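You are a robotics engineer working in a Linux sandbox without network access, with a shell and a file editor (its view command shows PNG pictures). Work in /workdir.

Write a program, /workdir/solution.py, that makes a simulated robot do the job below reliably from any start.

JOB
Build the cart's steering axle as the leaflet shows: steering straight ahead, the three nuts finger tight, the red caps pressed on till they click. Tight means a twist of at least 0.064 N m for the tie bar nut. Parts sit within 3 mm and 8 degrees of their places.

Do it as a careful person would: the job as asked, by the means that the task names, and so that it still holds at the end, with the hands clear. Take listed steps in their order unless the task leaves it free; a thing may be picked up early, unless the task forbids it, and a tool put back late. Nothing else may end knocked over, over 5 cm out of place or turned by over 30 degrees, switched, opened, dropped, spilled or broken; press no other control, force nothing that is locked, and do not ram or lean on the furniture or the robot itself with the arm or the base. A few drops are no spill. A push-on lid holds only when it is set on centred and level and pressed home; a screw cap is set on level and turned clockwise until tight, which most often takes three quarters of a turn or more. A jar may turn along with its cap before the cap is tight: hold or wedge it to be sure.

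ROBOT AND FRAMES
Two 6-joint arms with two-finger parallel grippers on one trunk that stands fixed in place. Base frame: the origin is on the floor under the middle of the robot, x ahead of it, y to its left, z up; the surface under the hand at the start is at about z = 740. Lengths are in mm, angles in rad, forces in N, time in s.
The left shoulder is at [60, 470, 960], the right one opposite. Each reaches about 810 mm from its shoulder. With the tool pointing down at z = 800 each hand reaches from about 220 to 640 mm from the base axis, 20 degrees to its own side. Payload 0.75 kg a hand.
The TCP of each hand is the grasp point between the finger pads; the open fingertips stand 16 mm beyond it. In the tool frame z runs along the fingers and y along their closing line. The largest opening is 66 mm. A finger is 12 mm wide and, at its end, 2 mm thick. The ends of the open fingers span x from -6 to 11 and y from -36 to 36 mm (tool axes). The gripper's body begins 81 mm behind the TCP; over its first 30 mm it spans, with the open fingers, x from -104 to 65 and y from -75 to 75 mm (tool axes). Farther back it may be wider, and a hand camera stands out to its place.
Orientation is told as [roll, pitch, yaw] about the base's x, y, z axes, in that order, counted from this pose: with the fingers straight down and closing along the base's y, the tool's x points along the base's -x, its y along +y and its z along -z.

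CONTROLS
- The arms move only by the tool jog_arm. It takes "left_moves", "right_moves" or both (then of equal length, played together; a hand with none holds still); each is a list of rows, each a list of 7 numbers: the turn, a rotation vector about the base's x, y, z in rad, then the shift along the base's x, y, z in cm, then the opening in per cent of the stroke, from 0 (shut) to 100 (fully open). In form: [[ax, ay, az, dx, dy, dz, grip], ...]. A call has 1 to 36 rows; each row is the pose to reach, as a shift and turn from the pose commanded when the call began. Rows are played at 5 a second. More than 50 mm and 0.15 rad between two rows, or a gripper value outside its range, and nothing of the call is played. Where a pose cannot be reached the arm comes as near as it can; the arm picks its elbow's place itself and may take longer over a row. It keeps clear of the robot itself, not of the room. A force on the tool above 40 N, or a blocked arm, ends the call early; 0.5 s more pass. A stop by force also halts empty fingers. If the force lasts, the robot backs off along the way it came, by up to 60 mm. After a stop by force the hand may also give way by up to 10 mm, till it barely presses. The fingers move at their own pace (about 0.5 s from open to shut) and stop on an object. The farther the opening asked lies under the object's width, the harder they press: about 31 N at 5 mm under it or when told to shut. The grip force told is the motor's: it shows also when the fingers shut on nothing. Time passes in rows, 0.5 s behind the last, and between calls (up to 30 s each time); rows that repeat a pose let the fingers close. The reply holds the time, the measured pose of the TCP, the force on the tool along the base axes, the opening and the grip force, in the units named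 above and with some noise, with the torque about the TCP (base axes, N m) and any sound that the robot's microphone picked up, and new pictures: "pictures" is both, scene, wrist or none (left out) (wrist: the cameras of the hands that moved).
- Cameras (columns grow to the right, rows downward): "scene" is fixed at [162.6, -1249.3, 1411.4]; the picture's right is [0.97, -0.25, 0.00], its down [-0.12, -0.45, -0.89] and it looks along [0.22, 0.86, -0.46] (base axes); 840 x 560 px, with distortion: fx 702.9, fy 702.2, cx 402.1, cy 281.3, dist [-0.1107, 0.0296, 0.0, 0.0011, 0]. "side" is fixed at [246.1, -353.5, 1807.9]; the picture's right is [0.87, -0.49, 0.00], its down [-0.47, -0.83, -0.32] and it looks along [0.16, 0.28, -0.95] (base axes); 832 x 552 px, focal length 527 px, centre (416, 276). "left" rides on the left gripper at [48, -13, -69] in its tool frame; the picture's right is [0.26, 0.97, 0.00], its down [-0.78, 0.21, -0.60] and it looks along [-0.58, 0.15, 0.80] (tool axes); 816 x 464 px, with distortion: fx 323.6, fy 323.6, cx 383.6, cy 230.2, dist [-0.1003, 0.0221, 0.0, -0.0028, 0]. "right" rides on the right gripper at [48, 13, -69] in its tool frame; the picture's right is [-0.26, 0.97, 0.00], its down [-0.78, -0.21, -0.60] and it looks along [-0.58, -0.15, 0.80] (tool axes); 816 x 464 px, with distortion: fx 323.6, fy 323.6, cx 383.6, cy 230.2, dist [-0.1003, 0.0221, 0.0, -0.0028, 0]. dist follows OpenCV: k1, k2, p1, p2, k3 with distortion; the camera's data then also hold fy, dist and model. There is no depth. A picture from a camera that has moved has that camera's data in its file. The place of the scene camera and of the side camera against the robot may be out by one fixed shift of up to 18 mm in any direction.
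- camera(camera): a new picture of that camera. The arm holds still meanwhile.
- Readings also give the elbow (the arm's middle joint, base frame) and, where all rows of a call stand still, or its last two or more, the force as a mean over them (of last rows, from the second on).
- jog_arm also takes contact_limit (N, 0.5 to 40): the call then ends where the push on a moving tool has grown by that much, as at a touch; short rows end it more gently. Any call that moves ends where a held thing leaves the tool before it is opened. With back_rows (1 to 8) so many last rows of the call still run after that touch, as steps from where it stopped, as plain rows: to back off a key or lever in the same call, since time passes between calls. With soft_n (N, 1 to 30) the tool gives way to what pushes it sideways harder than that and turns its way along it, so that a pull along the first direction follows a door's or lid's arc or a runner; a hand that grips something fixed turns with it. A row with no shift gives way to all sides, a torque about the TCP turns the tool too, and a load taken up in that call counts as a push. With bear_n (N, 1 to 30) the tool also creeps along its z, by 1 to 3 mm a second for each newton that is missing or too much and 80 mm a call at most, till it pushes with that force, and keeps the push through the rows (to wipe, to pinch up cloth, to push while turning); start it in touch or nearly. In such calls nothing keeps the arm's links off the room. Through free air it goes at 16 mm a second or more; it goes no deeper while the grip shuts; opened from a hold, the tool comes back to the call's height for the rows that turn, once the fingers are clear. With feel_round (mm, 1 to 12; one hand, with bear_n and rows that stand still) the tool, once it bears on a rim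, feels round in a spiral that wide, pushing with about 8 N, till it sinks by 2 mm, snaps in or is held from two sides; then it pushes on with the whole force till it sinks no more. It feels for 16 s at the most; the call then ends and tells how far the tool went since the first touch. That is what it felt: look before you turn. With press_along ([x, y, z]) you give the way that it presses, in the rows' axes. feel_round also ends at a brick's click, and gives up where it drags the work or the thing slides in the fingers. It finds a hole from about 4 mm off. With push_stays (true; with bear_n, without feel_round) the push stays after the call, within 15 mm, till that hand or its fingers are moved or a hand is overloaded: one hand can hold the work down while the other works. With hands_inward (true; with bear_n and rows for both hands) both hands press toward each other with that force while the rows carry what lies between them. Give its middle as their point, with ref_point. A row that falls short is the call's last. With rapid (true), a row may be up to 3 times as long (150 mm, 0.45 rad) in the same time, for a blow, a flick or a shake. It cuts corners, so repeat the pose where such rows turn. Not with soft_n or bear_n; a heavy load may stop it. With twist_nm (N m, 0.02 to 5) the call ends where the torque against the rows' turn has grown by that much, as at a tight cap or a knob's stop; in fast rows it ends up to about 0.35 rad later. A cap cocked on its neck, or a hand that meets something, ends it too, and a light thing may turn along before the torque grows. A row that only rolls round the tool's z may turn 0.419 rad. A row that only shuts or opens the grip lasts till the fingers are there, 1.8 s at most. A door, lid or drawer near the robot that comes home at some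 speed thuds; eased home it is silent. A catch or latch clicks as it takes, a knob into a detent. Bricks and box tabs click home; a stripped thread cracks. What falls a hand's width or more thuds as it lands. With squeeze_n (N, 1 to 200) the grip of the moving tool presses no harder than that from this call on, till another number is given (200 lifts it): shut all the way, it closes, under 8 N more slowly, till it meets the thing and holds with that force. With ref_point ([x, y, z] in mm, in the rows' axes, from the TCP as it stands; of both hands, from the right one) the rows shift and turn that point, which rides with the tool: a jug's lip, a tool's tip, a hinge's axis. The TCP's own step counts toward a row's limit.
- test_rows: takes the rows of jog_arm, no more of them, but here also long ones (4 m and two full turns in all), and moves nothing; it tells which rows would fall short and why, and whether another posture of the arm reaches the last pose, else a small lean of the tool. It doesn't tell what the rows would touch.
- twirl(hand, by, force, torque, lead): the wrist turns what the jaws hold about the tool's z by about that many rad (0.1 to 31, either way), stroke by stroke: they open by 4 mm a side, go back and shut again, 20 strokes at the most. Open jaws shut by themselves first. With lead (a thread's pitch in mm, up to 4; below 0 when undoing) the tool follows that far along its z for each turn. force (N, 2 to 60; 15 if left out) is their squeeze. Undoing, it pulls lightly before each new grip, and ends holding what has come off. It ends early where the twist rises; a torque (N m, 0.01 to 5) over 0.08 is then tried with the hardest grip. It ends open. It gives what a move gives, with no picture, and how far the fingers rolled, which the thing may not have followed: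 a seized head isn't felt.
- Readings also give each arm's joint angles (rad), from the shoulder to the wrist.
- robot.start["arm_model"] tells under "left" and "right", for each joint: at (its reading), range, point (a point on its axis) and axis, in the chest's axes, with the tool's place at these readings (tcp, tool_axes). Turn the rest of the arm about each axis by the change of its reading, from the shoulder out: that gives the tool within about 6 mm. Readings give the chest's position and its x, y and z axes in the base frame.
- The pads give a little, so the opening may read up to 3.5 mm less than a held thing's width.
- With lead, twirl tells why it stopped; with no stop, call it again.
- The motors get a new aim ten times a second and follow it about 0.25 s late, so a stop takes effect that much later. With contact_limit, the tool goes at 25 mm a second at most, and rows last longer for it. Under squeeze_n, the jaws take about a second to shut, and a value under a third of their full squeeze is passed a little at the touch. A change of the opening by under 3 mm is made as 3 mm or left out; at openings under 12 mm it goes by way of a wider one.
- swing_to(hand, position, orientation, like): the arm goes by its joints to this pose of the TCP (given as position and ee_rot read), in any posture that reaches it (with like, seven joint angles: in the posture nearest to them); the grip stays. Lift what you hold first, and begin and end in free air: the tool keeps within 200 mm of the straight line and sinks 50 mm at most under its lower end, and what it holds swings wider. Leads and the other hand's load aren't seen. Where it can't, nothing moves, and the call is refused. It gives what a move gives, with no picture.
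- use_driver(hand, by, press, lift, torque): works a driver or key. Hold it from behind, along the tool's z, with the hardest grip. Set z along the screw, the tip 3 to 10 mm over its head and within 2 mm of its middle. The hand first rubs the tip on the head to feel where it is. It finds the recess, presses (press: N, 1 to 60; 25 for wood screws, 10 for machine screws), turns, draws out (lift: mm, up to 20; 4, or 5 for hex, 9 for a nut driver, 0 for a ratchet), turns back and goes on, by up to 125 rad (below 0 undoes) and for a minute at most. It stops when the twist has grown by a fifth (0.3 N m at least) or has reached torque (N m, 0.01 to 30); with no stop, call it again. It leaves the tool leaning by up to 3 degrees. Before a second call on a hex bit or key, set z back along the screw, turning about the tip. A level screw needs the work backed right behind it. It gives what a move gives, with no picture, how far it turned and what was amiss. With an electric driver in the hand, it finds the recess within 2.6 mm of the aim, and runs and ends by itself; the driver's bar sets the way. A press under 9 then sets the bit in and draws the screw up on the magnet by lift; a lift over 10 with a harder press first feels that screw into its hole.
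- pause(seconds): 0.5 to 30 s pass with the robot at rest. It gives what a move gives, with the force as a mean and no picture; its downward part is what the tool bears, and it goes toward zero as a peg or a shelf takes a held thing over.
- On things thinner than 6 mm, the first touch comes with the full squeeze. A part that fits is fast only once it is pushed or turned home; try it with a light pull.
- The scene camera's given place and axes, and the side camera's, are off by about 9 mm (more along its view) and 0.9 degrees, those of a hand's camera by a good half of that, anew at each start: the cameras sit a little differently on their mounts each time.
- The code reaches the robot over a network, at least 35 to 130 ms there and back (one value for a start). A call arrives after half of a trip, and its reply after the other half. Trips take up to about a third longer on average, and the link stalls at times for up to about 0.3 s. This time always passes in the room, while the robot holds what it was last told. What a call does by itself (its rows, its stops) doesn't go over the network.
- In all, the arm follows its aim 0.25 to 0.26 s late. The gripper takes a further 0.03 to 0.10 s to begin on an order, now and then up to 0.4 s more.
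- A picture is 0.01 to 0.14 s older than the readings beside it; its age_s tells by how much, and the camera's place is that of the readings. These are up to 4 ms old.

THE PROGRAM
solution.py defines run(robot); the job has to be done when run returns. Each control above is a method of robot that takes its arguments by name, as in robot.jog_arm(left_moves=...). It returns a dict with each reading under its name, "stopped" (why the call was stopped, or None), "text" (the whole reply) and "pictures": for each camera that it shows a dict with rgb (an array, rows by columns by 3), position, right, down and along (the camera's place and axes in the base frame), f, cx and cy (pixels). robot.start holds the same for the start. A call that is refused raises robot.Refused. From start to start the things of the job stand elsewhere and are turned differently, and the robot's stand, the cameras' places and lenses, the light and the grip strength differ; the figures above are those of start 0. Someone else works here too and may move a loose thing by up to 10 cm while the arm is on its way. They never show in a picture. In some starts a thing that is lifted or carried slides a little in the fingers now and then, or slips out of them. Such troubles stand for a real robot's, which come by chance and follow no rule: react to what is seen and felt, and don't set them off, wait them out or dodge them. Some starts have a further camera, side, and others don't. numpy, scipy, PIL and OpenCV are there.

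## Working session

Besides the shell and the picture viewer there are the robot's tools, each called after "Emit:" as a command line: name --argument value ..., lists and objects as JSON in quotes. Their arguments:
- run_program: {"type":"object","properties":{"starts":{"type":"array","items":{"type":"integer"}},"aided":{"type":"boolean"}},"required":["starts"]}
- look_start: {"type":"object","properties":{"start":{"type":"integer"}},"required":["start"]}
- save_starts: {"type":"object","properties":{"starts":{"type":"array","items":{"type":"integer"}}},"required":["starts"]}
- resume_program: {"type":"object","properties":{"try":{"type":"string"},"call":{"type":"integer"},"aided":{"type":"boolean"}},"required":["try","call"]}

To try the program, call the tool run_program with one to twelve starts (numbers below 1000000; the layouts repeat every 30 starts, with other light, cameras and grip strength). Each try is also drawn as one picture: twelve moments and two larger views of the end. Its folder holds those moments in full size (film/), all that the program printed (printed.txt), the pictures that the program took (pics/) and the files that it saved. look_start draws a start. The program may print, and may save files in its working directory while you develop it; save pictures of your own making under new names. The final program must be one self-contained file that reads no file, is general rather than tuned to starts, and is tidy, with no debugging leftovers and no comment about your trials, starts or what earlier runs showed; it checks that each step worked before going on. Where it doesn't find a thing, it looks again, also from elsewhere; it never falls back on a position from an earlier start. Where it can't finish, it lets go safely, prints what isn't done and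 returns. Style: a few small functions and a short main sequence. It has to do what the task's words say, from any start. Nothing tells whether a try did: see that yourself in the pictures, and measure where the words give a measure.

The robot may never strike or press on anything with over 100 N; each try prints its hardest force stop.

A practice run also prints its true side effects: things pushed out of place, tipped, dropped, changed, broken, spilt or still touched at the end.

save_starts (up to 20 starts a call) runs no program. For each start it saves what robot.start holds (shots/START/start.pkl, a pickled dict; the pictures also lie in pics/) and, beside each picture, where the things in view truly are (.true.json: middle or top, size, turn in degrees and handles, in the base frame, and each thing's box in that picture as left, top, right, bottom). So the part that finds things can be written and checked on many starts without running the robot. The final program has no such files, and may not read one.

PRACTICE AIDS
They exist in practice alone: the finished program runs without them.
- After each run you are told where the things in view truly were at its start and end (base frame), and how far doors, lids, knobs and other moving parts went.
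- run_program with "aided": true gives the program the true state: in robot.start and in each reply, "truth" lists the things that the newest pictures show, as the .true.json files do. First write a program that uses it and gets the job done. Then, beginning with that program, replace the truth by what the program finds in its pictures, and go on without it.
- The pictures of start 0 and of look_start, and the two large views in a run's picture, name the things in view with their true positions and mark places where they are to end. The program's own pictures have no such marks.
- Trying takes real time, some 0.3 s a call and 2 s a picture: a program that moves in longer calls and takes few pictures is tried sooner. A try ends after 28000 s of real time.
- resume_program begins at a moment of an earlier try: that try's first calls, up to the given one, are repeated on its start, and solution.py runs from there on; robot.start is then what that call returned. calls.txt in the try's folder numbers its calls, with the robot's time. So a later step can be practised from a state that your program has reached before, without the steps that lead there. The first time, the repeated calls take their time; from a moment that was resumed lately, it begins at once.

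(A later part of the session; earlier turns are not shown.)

```bash
cd /workdir; cut -c1-220 runs/022_start0/printed.txt | head -60; cat /tmp/j1.py; python3 /tmp/j1.py 022_start0 right 505 575 2>&1 | cut -c1-220
```

```text
[499 917s] MARK nut
[502 928s] examine nut 0.8 [ -17.02 -492.57   -8.02] moved [ 0.66 -0.39  0.22] tilt 0
[502 928s] plan right 0.3 True [  79.96 -137.33   60.9 ] tilt 0
[505 933s] at grasp [ 1.29 -0.73  0.84  0.24 -0.62 -0.15]
[506 934s] gripped [ 0.99 -0.73  0.54  0.24 -0.62 -0.15] 12.1 of 13.0
[507 936s] in hand 0.44 12.1 [1.58 0.12 0.53] [-0.02 -0.05 -0.11]
[509 940s] in hand 0.61 12.1 [-0.74  0.05  0.05] [ 0.01 -0.06 -0.  ]
[509 940s] track right knuckle 0.53 [-0.44  0.22 -0.46] 0.9
[510 941s] lined up [0. 0.] [-0.04 -0.66  6.   -0.21 -0.12 -0.03]
[511 942s] threading [ 0.36  1.33  0.46  0.22 -0.41 -0.09] rise 2.1000000000000014 [1.5, 0.2, 1.3]
[513 946s] pull 9 [-1.45  0.54  2.86] [-2.1, -0.6, -5.2] 12.2
[517 951s] track right knuckle 0.53 [-0.07  0.32  0.08] 8.7
[517 951s] seat nut -0.18 0.37 [ 0.2  -0.12 -0.76]
[518 955s] track right knuckle 0.65 [-0.47  0.53  0.09] 8.3
[518 955s] seat nut -0.17 0.59 [-0.07 -0.06 -1.26]
[519 960s] track right knuckle 0.62 [0.25 0.23 0.18] 8.8
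[519 960s] seat nut -0.34 0.35 [ 0.35 -0.03 -0.24]
[520 962s] track right knuckle 0.65 [-0.3  -0.03  0.05] 9.0
[520 962s] seat nut -0.06 0.5 [-0.11  0.13 -0.79]
[520 962s] MARK tighten
[520 962s] tighten right lean 0
[522 967s] track right knuckle 0.39 [-0.25  0.57 -0.25] 8.7
[525 971s] nut taken [ 0.54 -0.51  1.35  0.07 -0.55  0.13] opening 13.7 height 8.2
[526 974s] stroke 4.62 True 12.1 [2.1, 1.2, 0.4] [0.01, 0.02, 0.03] [('ar nut', [507.0, -177.0, 816.0], 68.0, 1)]
[528 979s] track right knuckle 0.46 [-0.31 -0.67  0.26] 10.1
[532 984s] nut taken [-0.07 -0.78 -1.21  0.15 -0.04 -0.12] opening 12.2 height 7.3
[533 988s] stroke 5.23 True 12.2 [-1.7, -0.6, 0.3] [-0.02, 0.02, 0.03] [('ar nut', [507.0, -173.0, 816.0], 128.0, 1)]
[535 993s] track right knuckle 0.49 [ 0.14 -0.07 -0.02] 11.8
[537 996s] nut taken [ 0.27  0.88  0.92  0.16 -0.28  0.1 ] opening 12.1 height 6.2
[538 999s] stroke 5.22 True 12.0 [-2.2, -0.8, 1.7] [-0.12, 0.2, 0.01] [('ar nut', [506.0, -170.0, 814.0], -172.0, 1)]
[540 1004s] track right knuckle 0.26 [-0.59 -0.97  0.17] 12.9
[544 1009s] nut taken [-0.66  0.49 -1.63 -0.06  0.04 -0.04] opening 12.2 height 5.2
[545 1013s] stroke 5.21 True 12.2 [-1.0, -0.7, -0.3] [0.07, -0.14, 0.02] [('ar nut', [506.0, -172.0, 813.0], -112.0, 1)]
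[547 1018s] track right knuckle 0.41 [-1.61 -1.03  0.48] 13.2
[549 1021s] nut taken [-0.44 -0.18 -0.41 -0.07  0.05 -0.11] opening 12.2 height 4.2
[550 1024s] stroke 5.22 True 12.2 [0.1, -0.3, -4.2] [0.14, -0.09, 0.01] [('ar nut', [505.0, -170.0, 813.0], -51.0, 1)]
[552 1029s] track right knuckle 0.39 [-0.89 -0.66  0.28] 14.4
[555 1033s] nut taken [ 0.59 -0.35 -0.05  0.07 -0.29  0.08] opening 12.1 height 3.1
[556 1037s] stroke 5.21 True 12.0 [0.4, -0.7, 4.1] [-0.09, 0.19, 0.01] [('ar nut', [505.0, -170.0, 810.0], 8.0, 1)]
[558 1042s] track right knuckle 0.4 [-1.59 -1.24  0.34] 14.9
[562 1047s] nut taken [ 0.87 -0.18  0.07  0.1   0.05  0.17] opening 12.1 height 2.1
[563 1050s] CALL jog_arm stopped in row 14 (right hand): the torque grew by the amount asked; the commanded pose is now the measured one []
[564 1051s] stroke 4.23 False 12.0 [0.1, -0.5, 0.5] [0.1, -0.1, 0.0] [('ar nut', [506.0, -174.0, 810.0], 129.0, 0)]
[566 1055s] track right knuckle 0.46 [-0.45 -0.89  0.21] 14.6
[570 1060s] nut taken [-0.17 -0.15  0.08 -0.15  0.42  0.22] opening 12.7 height 1.3
[571 1063s] CALL jog_arm stopped in row 8 (right hand): the held thing left the tool; the commanded pose is now the measured one []
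[572 1064s] stroke 1.46 False 0.0 [4.4, 3.8, -1.0] [-0.08, 0.09, 0.03] [('ar nut', [500.0, -154.0, 809.0], 144.0, 1)]
Stopped, as row 1 steps farther than a row can; nothing moved. Not done: the nuts, the drawbar pin, steering straight ahead.
[575 1071s] MARK end
real s 340 cpu s 9
exec(open('/workdir/tools/lib.py').read())
r,hand,a,b=sys.argv[1],sys.argv[2],int(sys.argv[3]),int(sys.argv[4])
arm,J=joints_log(r,hand,0,1e9)
cmd=forward([x for x in getstate(r).arms if x.hand==hand][0].command);q0=None;t0=0
for n,k,q,T,o in J:
    if hand+'_moves' in k:
        r_=k[hand+'_moves'][-1];new=pose(cmd[:3,3]+np.array(r_[3:6])*10,turn(r_[:3])@cmd[:3,:3]);dc=backward(new)-backward(cmd);cmd=new
        if o['stopped']: cmd=forward(q)
        if a<=n<=b: print(n,len(k[hand+'_moves']),f"{o['time_s']-t0:.1f}s",'g',round(r_[6]),'dcmd',(dc*1e3).round(),'dq',((q-q0)*1e3).round(),'q-cmd',((q-backward(cmd))*1e3).round(),'dp',T[:3,3]-T0[:3,3],[x for x in k if 'moves' not in x])
    q0,T0,t0=q,T,o['time_s']
505 2 1.0s g 38 dcmd [ -1.  16.  16.   4. -30.  -0.] dq [ -5.  12.   7.  15. -38. -11.] q-cmd [-1.  2.  2.  3. -2. -5.] dp [ 2.14 -0.63 -5.61] []
506 4 1.6s g 0 dcmd [0. 0. 0. 0. 0. 0.] dq [-0.  0.  1.  0. -1. -0.] q-cmd [-1.  2.  3.  3. -3. -5.] dp [-0.3  0.  -0.3] []
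507 5 1.6s g 0 dcmd [   2. -131.  -18.   -4.  119.    3.] dq [   3. -106.   -7.   -8.  114.   15.] q-cmd [-0. 27. 15. -1. -8.  7.] dp [-0.44  0.43 39.56] ['pictures']
508 11 3.0s g 0 dcmd [ 764.  410. -929.    8.  544. -109.] dq [ 765.  402. -952.   10.  564. -116.] q-cmd [ 1. 19. -7.  2. 12.  0.] dp [ 96.86 360.    53.64] []
509 2 1.0s g 0 dcmd [ -3. -18.  47. -11. -54.  12.] dq [ -7.  -2.  45.  -6. -56.   4.] q-cmd [ -3.  36. -10.   6.  11.  -8.] dp [  1.03  -4.92 -11.91] ['pictures']
510 2 1.4s g 0 dcmd [ 5. 18.  7. -1. -9.  3.] dq [ 4. -0.  9. -6. -9.  6.] q-cmd [-4. 17. -8.  2. 11. -5.] dp [-1.3   0.53 -2.25] []
511 2 1.0s g 0 dcmd [ -2.  15.   7.   9. -22.  -6.] dq [  1.   6.   8.   4. -23.   1.] q-cmd [-1.  8. -6. -3. 10.  2.] dp [ 0.31  1.84 -5.52] []
512 8 2.3s g 0 dcmd [   0.    1.    1.    0.   -2. 3024.] dq [   1.    1.    8.    5.   -5. 3009.] q-cmd [  0.   8.   1.   2.   8. -12.] dp [-0.85  0.57 -2.93] ['twist_nm']
513 2 1.0s g 0 dcmd [  3. -46. -10.   4.  23.  -7.] dq [  2.   0. -10.   1.  21.  11.] q-cmd [-1. 54.  1. -1.  5.  6.] dp [-1.45  0.54  2.86] []
514 2 0.9s g 0 dcmd [ -2.  12.  20.  -1. -26.  -3.] dq [  3.  -3.  12.  -0. -22.  -7.] q-cmd [ 4. 38. -6. -1.  9.  2.] dp [ 0.14  1.67 -1.95] []
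515 2 1.1s g 0 dcmd [ 6.  9. -4. -1.  1.  5.] dq [ 1. -1.  1.  1. -2. -2.] q-cmd [-2. 29. -1.  1.  6. -5.] dp [-0.11  0.5   0.1 ] []
516 4 1.5s g 33 dcmd [0. 0. 0. 0. 0. 0.] dq [ 2. -2.  3. -1. -8.  4.] q-cmd [-0. 27.  2. -0. -2. -2.] dp [0.38 1.04 0.03] []
517 6 1.9s g 33 dcmd [  2. -64. -49.  -1.  90.   4.] dq [  3. -57. -34.  -1.  86.   8.] q-cmd [ 1. 35. 17.  0. -5.  2.] dp [-1.7   0.89 39.73] ['pictures']
518 15 4.0s g 33 dcmd [   15.  -192.   135.   -13.   -62. -1734.] dq [   13.  -188.   116.   -13.   -50. -1730.] q-cmd [-2. 38. -3.  1.  7.  5.] dp [-11.99  -1.59  64.67] ['pictures']
519 18 4.6s g 33 dcmd [    9.   222.  -234.     6.   178. -2192.] dq [    9.   186.  -210.     5.   167. -2192.] q-cmd [-1.  2. 21. -1. -5.  5.] dp [  6.85  10.53 -35.8 ] ['pictures']
520 9 3.0s g 33 dcmd [  -9. -479.  572.  -11. -406.  998.] dq [  -9. -453.  557.   -7. -400.  983.] q-cmd [ -1.  27.   7.   3.   1. -11.] dp [-44.45 -35.6   63.91] ['pictures']
521 7 2.5s g 33 dcmd [  -9.  559. -529.    8.  284.  399.] dq [  -7.  550. -539.    4.  288.  406.] q-cmd [ 1. 19. -3. -1.  5. -3.] dp [  56.01   33.91 -121.65] []
522 6 1.9s g 33 dcmd [   -0.    -7.    -7.    -0.    15. -2094.] dq [   -1.     0.     3.     1.    10. -2084.] q-cmd [ 1. 26.  7.  0.  0.  7.] dp [-1.52 -2.7  -1.03] ['pictures']
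523 3 1.7s g 33 dcmd [  3. -26.  80.  -2. -66.  -0.] dq [  0. -11.  69.  -0. -60.  -4.] q-cmd [-2. 41. -5.  2.  6.  3.] dp [ -5.86  -3.69 -13.46] []
524 2 1.0s g 33 dcmd [ 2. -2. -8. -3. -8. -3.] dq [ -1.  -6.   1.   0. -12.  -3.] q-cmd [-4. 38.  4.  5.  2.  2.] dp [2.66 1.47 2.83] []
525 4 1.6s g 0 dcmd [0. 0. 0. 0. 0. 0.] dq [ 2. -1.  1. -6. -0. -0.] q-cmd [-2. 36.  5. -0.  2.  2.] dp [-0.07 -0.17  0.35] []
526 12 3.1s g 0 dcmd [   0.    1.    1.    0.   -2. 4626.] dq [  -1.   -3.    6.    1.   -8. 4616.] q-cmd [-4. 32. 10.  0. -3. -9.] dp [ 1.02  0.52 -0.28] ['twist_nm']
527 4 1.4s g 33 dcmd [0. 0. 0. 0. 0. 0.] dq [ 1. -3.  4. -0. -1.  8.] q-cmd [-2. 30. 14.  0. -5. -0.] dp [-0.8   0.29  0.4 ] []
528 14 3.4s g 33 dcmd [   -0.    -8.    -6.    -0.    14. -5236.] dq [    2.    -2.    -6.    -1.    17. -5226.] q-cmd [ 0. 36. 13. -0. -1. 10.] dp [-1.84 -0.68  2.98] ['pictures']
529 2 1.4s g 33 dcmd [ 2. 37. -6.  3. -1.  2.] dq [ 1.  3. -3.  2. -0. -7.] q-cmd [-2.  2. 16. -1. -1.  1.] dp [-0.02  1.   -1.02] []
530 2 1.0s g 33 dcmd [ -3.   4.  13.   2. -11.   3.] dq [ 0. 12. -2. -1. -4.  1.] q-cmd [ 2.  9.  1. -4.  6. -2.] dp [-0.02 -0.1  -5.51] []
531 2 1.1s g 33 dcmd [ -1. -24.  -7.   2.  -1.   2.] dq [-3. -1.  1.  2. -2.  2.] q-cmd [ 0. 33.  9. -4.  5. -2.] dp [ 0.69 -1.01 -0.01] []
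532 4 1.5s g 0 dcmd [0. 0. 0. 0. 0. 0.] dq [-1. -1.  0.  4. -1. -2.] q-cmd [-1. 32.  9. -1.  3. -4.] dp [0.08 0.39 0.47] []
533 14 3.5s g 0 dcmd [   0.    1.    1.    0.   -2. 5234.] dq [   1.   -1.   -3.    1.    1. 5230.] q-cmd [ 1. 30.  6.  0.  7. -8.] dp [0.29 1.84 1.1 ] ['twist_nm']
534 4 1.6s g 33 dcmd [0. 0. 0. 0. 0. 0.] dq [-2.  1. -1.  3. -4.  4.] q-cmd [-1. 30.  4.  3.  3. -4.] dp [ 1.17  0.2  -0.01] []
535 14 3.6s g 33 dcmd [   -0.    -8.    -6.    -0.    14. -5236.] dq [   -0.    -2.    -1.    -4.    12. -5224.] q-cmd [-1. 36.  9. -1.  1.  8.] dp [-1.34 -2.47  1.31] ['pictures']
536 2 1.4s g 33 dcmd [  9.  38. -19.  -0.   2.   4.] dq [  8.   9. -12.  -0.  -2.  -4.] q-cmd [-2.  7. 17. -1. -2. -0.] dp [-0.04  4.85 -1.5 ] []
537 4 1.6s g 0 dcmd [0. 0. 0. 0. 0. 0.] dq [ 0. -0.  1. -1. -2.  1.] q-cmd [-2.  7. 17. -3. -5.  1.] dp [ 0.2   0.21 -0.09] []
538 14 3.4s g 0 dcmd [   0.    1.    1.    0.   -2. 5227.] dq [   1.    6.  -10.    2.    8. 5218.] q-cmd [-0. 12.  6. -1.  5. -9.] dp [ 0.19  2.03 -0.43] ['twist_nm']
539 4 1.6s g 33 dcmd [0. 0. 0. 0. 0. 0.] dq [ 1. -1.  2. -2. -6. 12.] q-cmd [ 1. 11.  9. -3. -1.  3.] dp [ 0.39  0.73 -0.17] []
540 14 3.4s g 33 dcmd [   -0.    -8.    -6.    -0.    14. -5236.] dq [   -1.     2.    -5.     3.    18. -5232.] q-cmd [ 0. 21.  9.  1.  3.  6.] dp [-2.14 -2.02  0.43] ['pictures']
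541 2 1.4s g 33 dcmd [  0. -15.  19.  -2. -16.  17.] dq [ 0. -1.  2. -0. -6.  4.] q-cmd [ 0. 35. -7.  3. 14. -6.] dp [0.48 0.32 0.11] []
542 2 1.1s g 33 dcmd [-3. 25.  1. -1.  2.  2.] dq [ -3.   0.  11.  -3. -12.   6.] q-cmd [-0. 10.  3.  1. -0. -2.] dp [ 0.49 -2.39 -3.17] []
543 2 1.0s g 33 dcmd [  5. -21.  -5.  -0.   6.  -5.] dq [ 4. -1.  3. -1. -3. -0.] q-cmd [-1. 30. 11.  1. -9.  2.] dp [-1.21  1.41 -0.39] []
544 4 1.6s g 0 dcmd [0. 0. 0. 0. 0. 0.] dq [ 0. -0.  0. -0.  0.  0.] q-cmd [-1. 30. 11.  1. -9.  2.] dp [-0.1  0.1  0.2] []
545 14 3.4s g 0 dcmd [   0.    1.    1.    0.   -2. 5220.] dq [  -4.    1.   -1.   -4.    7. 5208.] q-cmd [-5. 29.  9. -3.  1. -9.] dp [ 0.84 -2.17  0.01] ['twist_nm']
546 4 1.8s g 33 dcmd [0. 0. 0. 0. 0. 0.] dq [ 5. -1. -4. -1.  2.  8.] q-cmd [ 0. 28.  5. -3.  3. -2.] dp [-0.71  2.82  1.71] []
547 14 3.4s g 33 dcmd [   -0.    -8.    -6.    -0.    14. -5236.] dq [   -2.    -2.     4.     1.     8. -5232.] q-cmd [-1. 34. 16. -2. -3.  2.] dp [-2.04 -2.9  -0.02] ['pictures']
548 2 1.4s g 33 dcmd [  1.  -1.  14.   5. -18.  12.] dq [  1.   1.   1.   3. -15.  12.] q-cmd [-1. 36.  3. -4. -1.  2.] dp [ 1.52  2.55 -0.7 ] []
549 4 1.6s g 0 dcmd [0. 0. 0. 0. 0. 0.] dq [-0. -2.  6.  0. -4. -1.] q-cmd [-1. 34.  8. -4. -4.  2.] dp [-0.5 -0.6 -0.5] []
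550 14 3.4s g 0 dcmd [   0.    1.    1.    0.   -2. 5225.] dq [  -2.    0.   -4.    0.    4. 5219.] q-cmd [-3. 32.  3. -3.  2. -4.] dp [1.3  0.04 1.2 ] ['twist_nm']
551 4 1.6s g 33 dcmd [0. 0. 0. 0. 0. 0.] dq [ 4. -2.  2. -2. -2.  5.] q-cmd [ 0. 30.  5. -5.  1.  2.] dp [-1.    1.32  0.32] []
552 14 3.4s g 33 dcmd [   -0.    -8.    -6.    -0.    14. -5236.] dq [   -0.    -1.    -7.     6.    13. -5229.] q-cmd [ 1. 37.  4.  1. -0.  8.] dp [-1.08 -0.09  2.74] ['pictures']
553 2 1.4s g 33 dcmd [  2.  36.  -9.  -3. -13.  15.] dq [ 0.  4. -6. -1. -2.  7.] q-cmd [-2.  5.  8.  3. 11.  1.] dp [ 1.28  0.82 -0.59] []
554 2 1.1s g 33 dcmd [ 0.  5. 12. -1. -8.  1.] dq [  0.   4.   6.  -4. -15.   1.] q-cmd [-2.  5.  2.  1.  4.  1.] dp [ 0.77 -0.15 -4.16] []
555 4 1.5s g 0 dcmd [0. 0. 0. 0. 0. 0.] dq [ 0. -1.  3. -1. -4. -1.] q-cmd [-1.  4.  6. -0.  0.  1.] dp [-0.   -0.09 -0.39] []
556 14 3.5s g 0 dcmd [   0.    1.    1.    0.   -2. 5221.] dq [  -1.    5.   -5.   -0.    3. 5212.] q-cmd [-3.  8. -1. -0.  6. -8.] dp [ 0.89  0.34 -1.41] ['twist_nm']
557 4 1.6s g 33 dcmd [0. 0. 0. 0. 0. 0.] dq [ 2. -0.  2.  0. -2. 12.] q-cmd [-1.  8.  1. -0.  3.  4.] dp [-0.71  0.8  -0.4 ] []
558 14 3.4s g 33 dcmd [   -0.    -8.    -6.    -0.    14. -5236.] dq [    0.    -1.     4.    -2.     9. -5237.] q-cmd [-0. 15. 11. -2. -2.  3.] dp [-2.43 -2.68 -0.6 ] ['pictures']
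559 2 1.4s g 33 dcmd [  2. -17.   4.   5. -11.  19.] dq [ 1.  0. -1.  4. -4. 17.] q-cmd [-2. 32.  5. -4.  6.  1.] dp [0.35 1.5  0.28] []
560 2 1.1s g 33 dcmd [ 0. -2. -6.  0. -0.  0.] dq [ 3. -1. -3. -0. -1.  3.] q-cmd [ 1. 33.  8. -4.  5.  4.] dp [0.29 1.73 1.21] []
561 2 1.0s g 33 dcmd [-5. -0. -1. -0.  8. -4.] dq [-4. -1.  2.  2. -2. -5.] q-cmd [ 2. 32. 12. -2. -4.  3.] dp [ 0.9  -1.61  0.09] []
562 4 1.6s g 0 dcmd [0. 0. 0. 0. 0. 0.] dq [-1.  1. -3.  1.  2. -4.] q-cmd [ 1. 33.  9. -1. -2. -1.] dp [0.2  0.09 0.39] []
563 14 3.2s g 0 dcmd [   0.    1.    1.    0.   -2. 5222.] dq [  -3.   -2.    4.    1.   -0. 4231.] q-cmd [ 0.  0. -0. -0.  0.  0.] dp [-0.15 -0.18 -0.  ] ['twist_nm']
565 4 1.6s g 33 dcmd [0. 0. 0. 0. 0. 0.] dq [-0. -0. -0.  2.  0. -1.] q-cmd [-0. -0. -1.  2.  3. -2.] dp [-0.11  0.19  0.19] []
566 11 2.8s g 33 dcmd [  -15.   -51.    77.    44.   -82. -4223.] dq [   -0.    -0.   -12.    -1.    18. -4182.] q-cmd [ 14.  50. -90. -43. 103.  38.] dp [ 0.48 -1.69  3.59] ['pictures']
567 2 1.4s g 33 dcmd [  7.  40.   3.  -7. -16.  13.] dq [  1.  10.   1.  -5. -16.   2.] q-cmd [  8.  20. -91. -41. 102.  26.] dp [ 1.55  0.36 -5.55] []
568 2 1.0s g 33 dcmd [  3. -24.  -1.   6.   5.   5.] dq [ 3.  2. -4.  1. 10. 10.] q-cmd [  8.  46. -94. -47. 107.  31.] dp [-1.78  0.76  0.18] []
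569 2 1.0s g 33 dcmd [ 1. -6. -4. -0. -8. -5.] dq [ 1. -1. -1.  0. -0. -2.] q-cmd [  9.  51. -91. -46. 114.  34.] dp [0.19 0.81 0.9 ] []
570 4 1.4s g 0 dcmd [0. 0. 0. 0. 0. 0.] dq [-1. -0. -1.  2.  1. -5.] q-cmd [  8.  51. -93. -44. 115.  28.] dp [ 0.4  -0.    0.49] []
571 26 3.1s g 0 dcmd [   2.   32.  -58.   -7.   68. 5179.] dq [   5.   -4.    6.   -0.  -15. 1460.] q-cmd [0. 0. 0. 0. 0. 0.] dp [-0.9   3.18  0.73] ['twist_nm']
573 4 1.6s g 33 dcmd [0. 0. 0. 0. 0. 0.] dq [ 2. -4.  4. -0. -5.  2.] q-cmd [  5.  -4.   2.   1. -11.   4.] dp [-0.41  1.12  0.91] []
574 17 4.1s g 33 dcmd [ -669. -1066.  1190.    56.  -109.  1073.] dq [ -604. -1103.  1133.    -4.   -29.  1160.] q-cmd [ 69. -42. -55. -59.  70.  92.] dp [-197.64 -306.76  129.49] []
```

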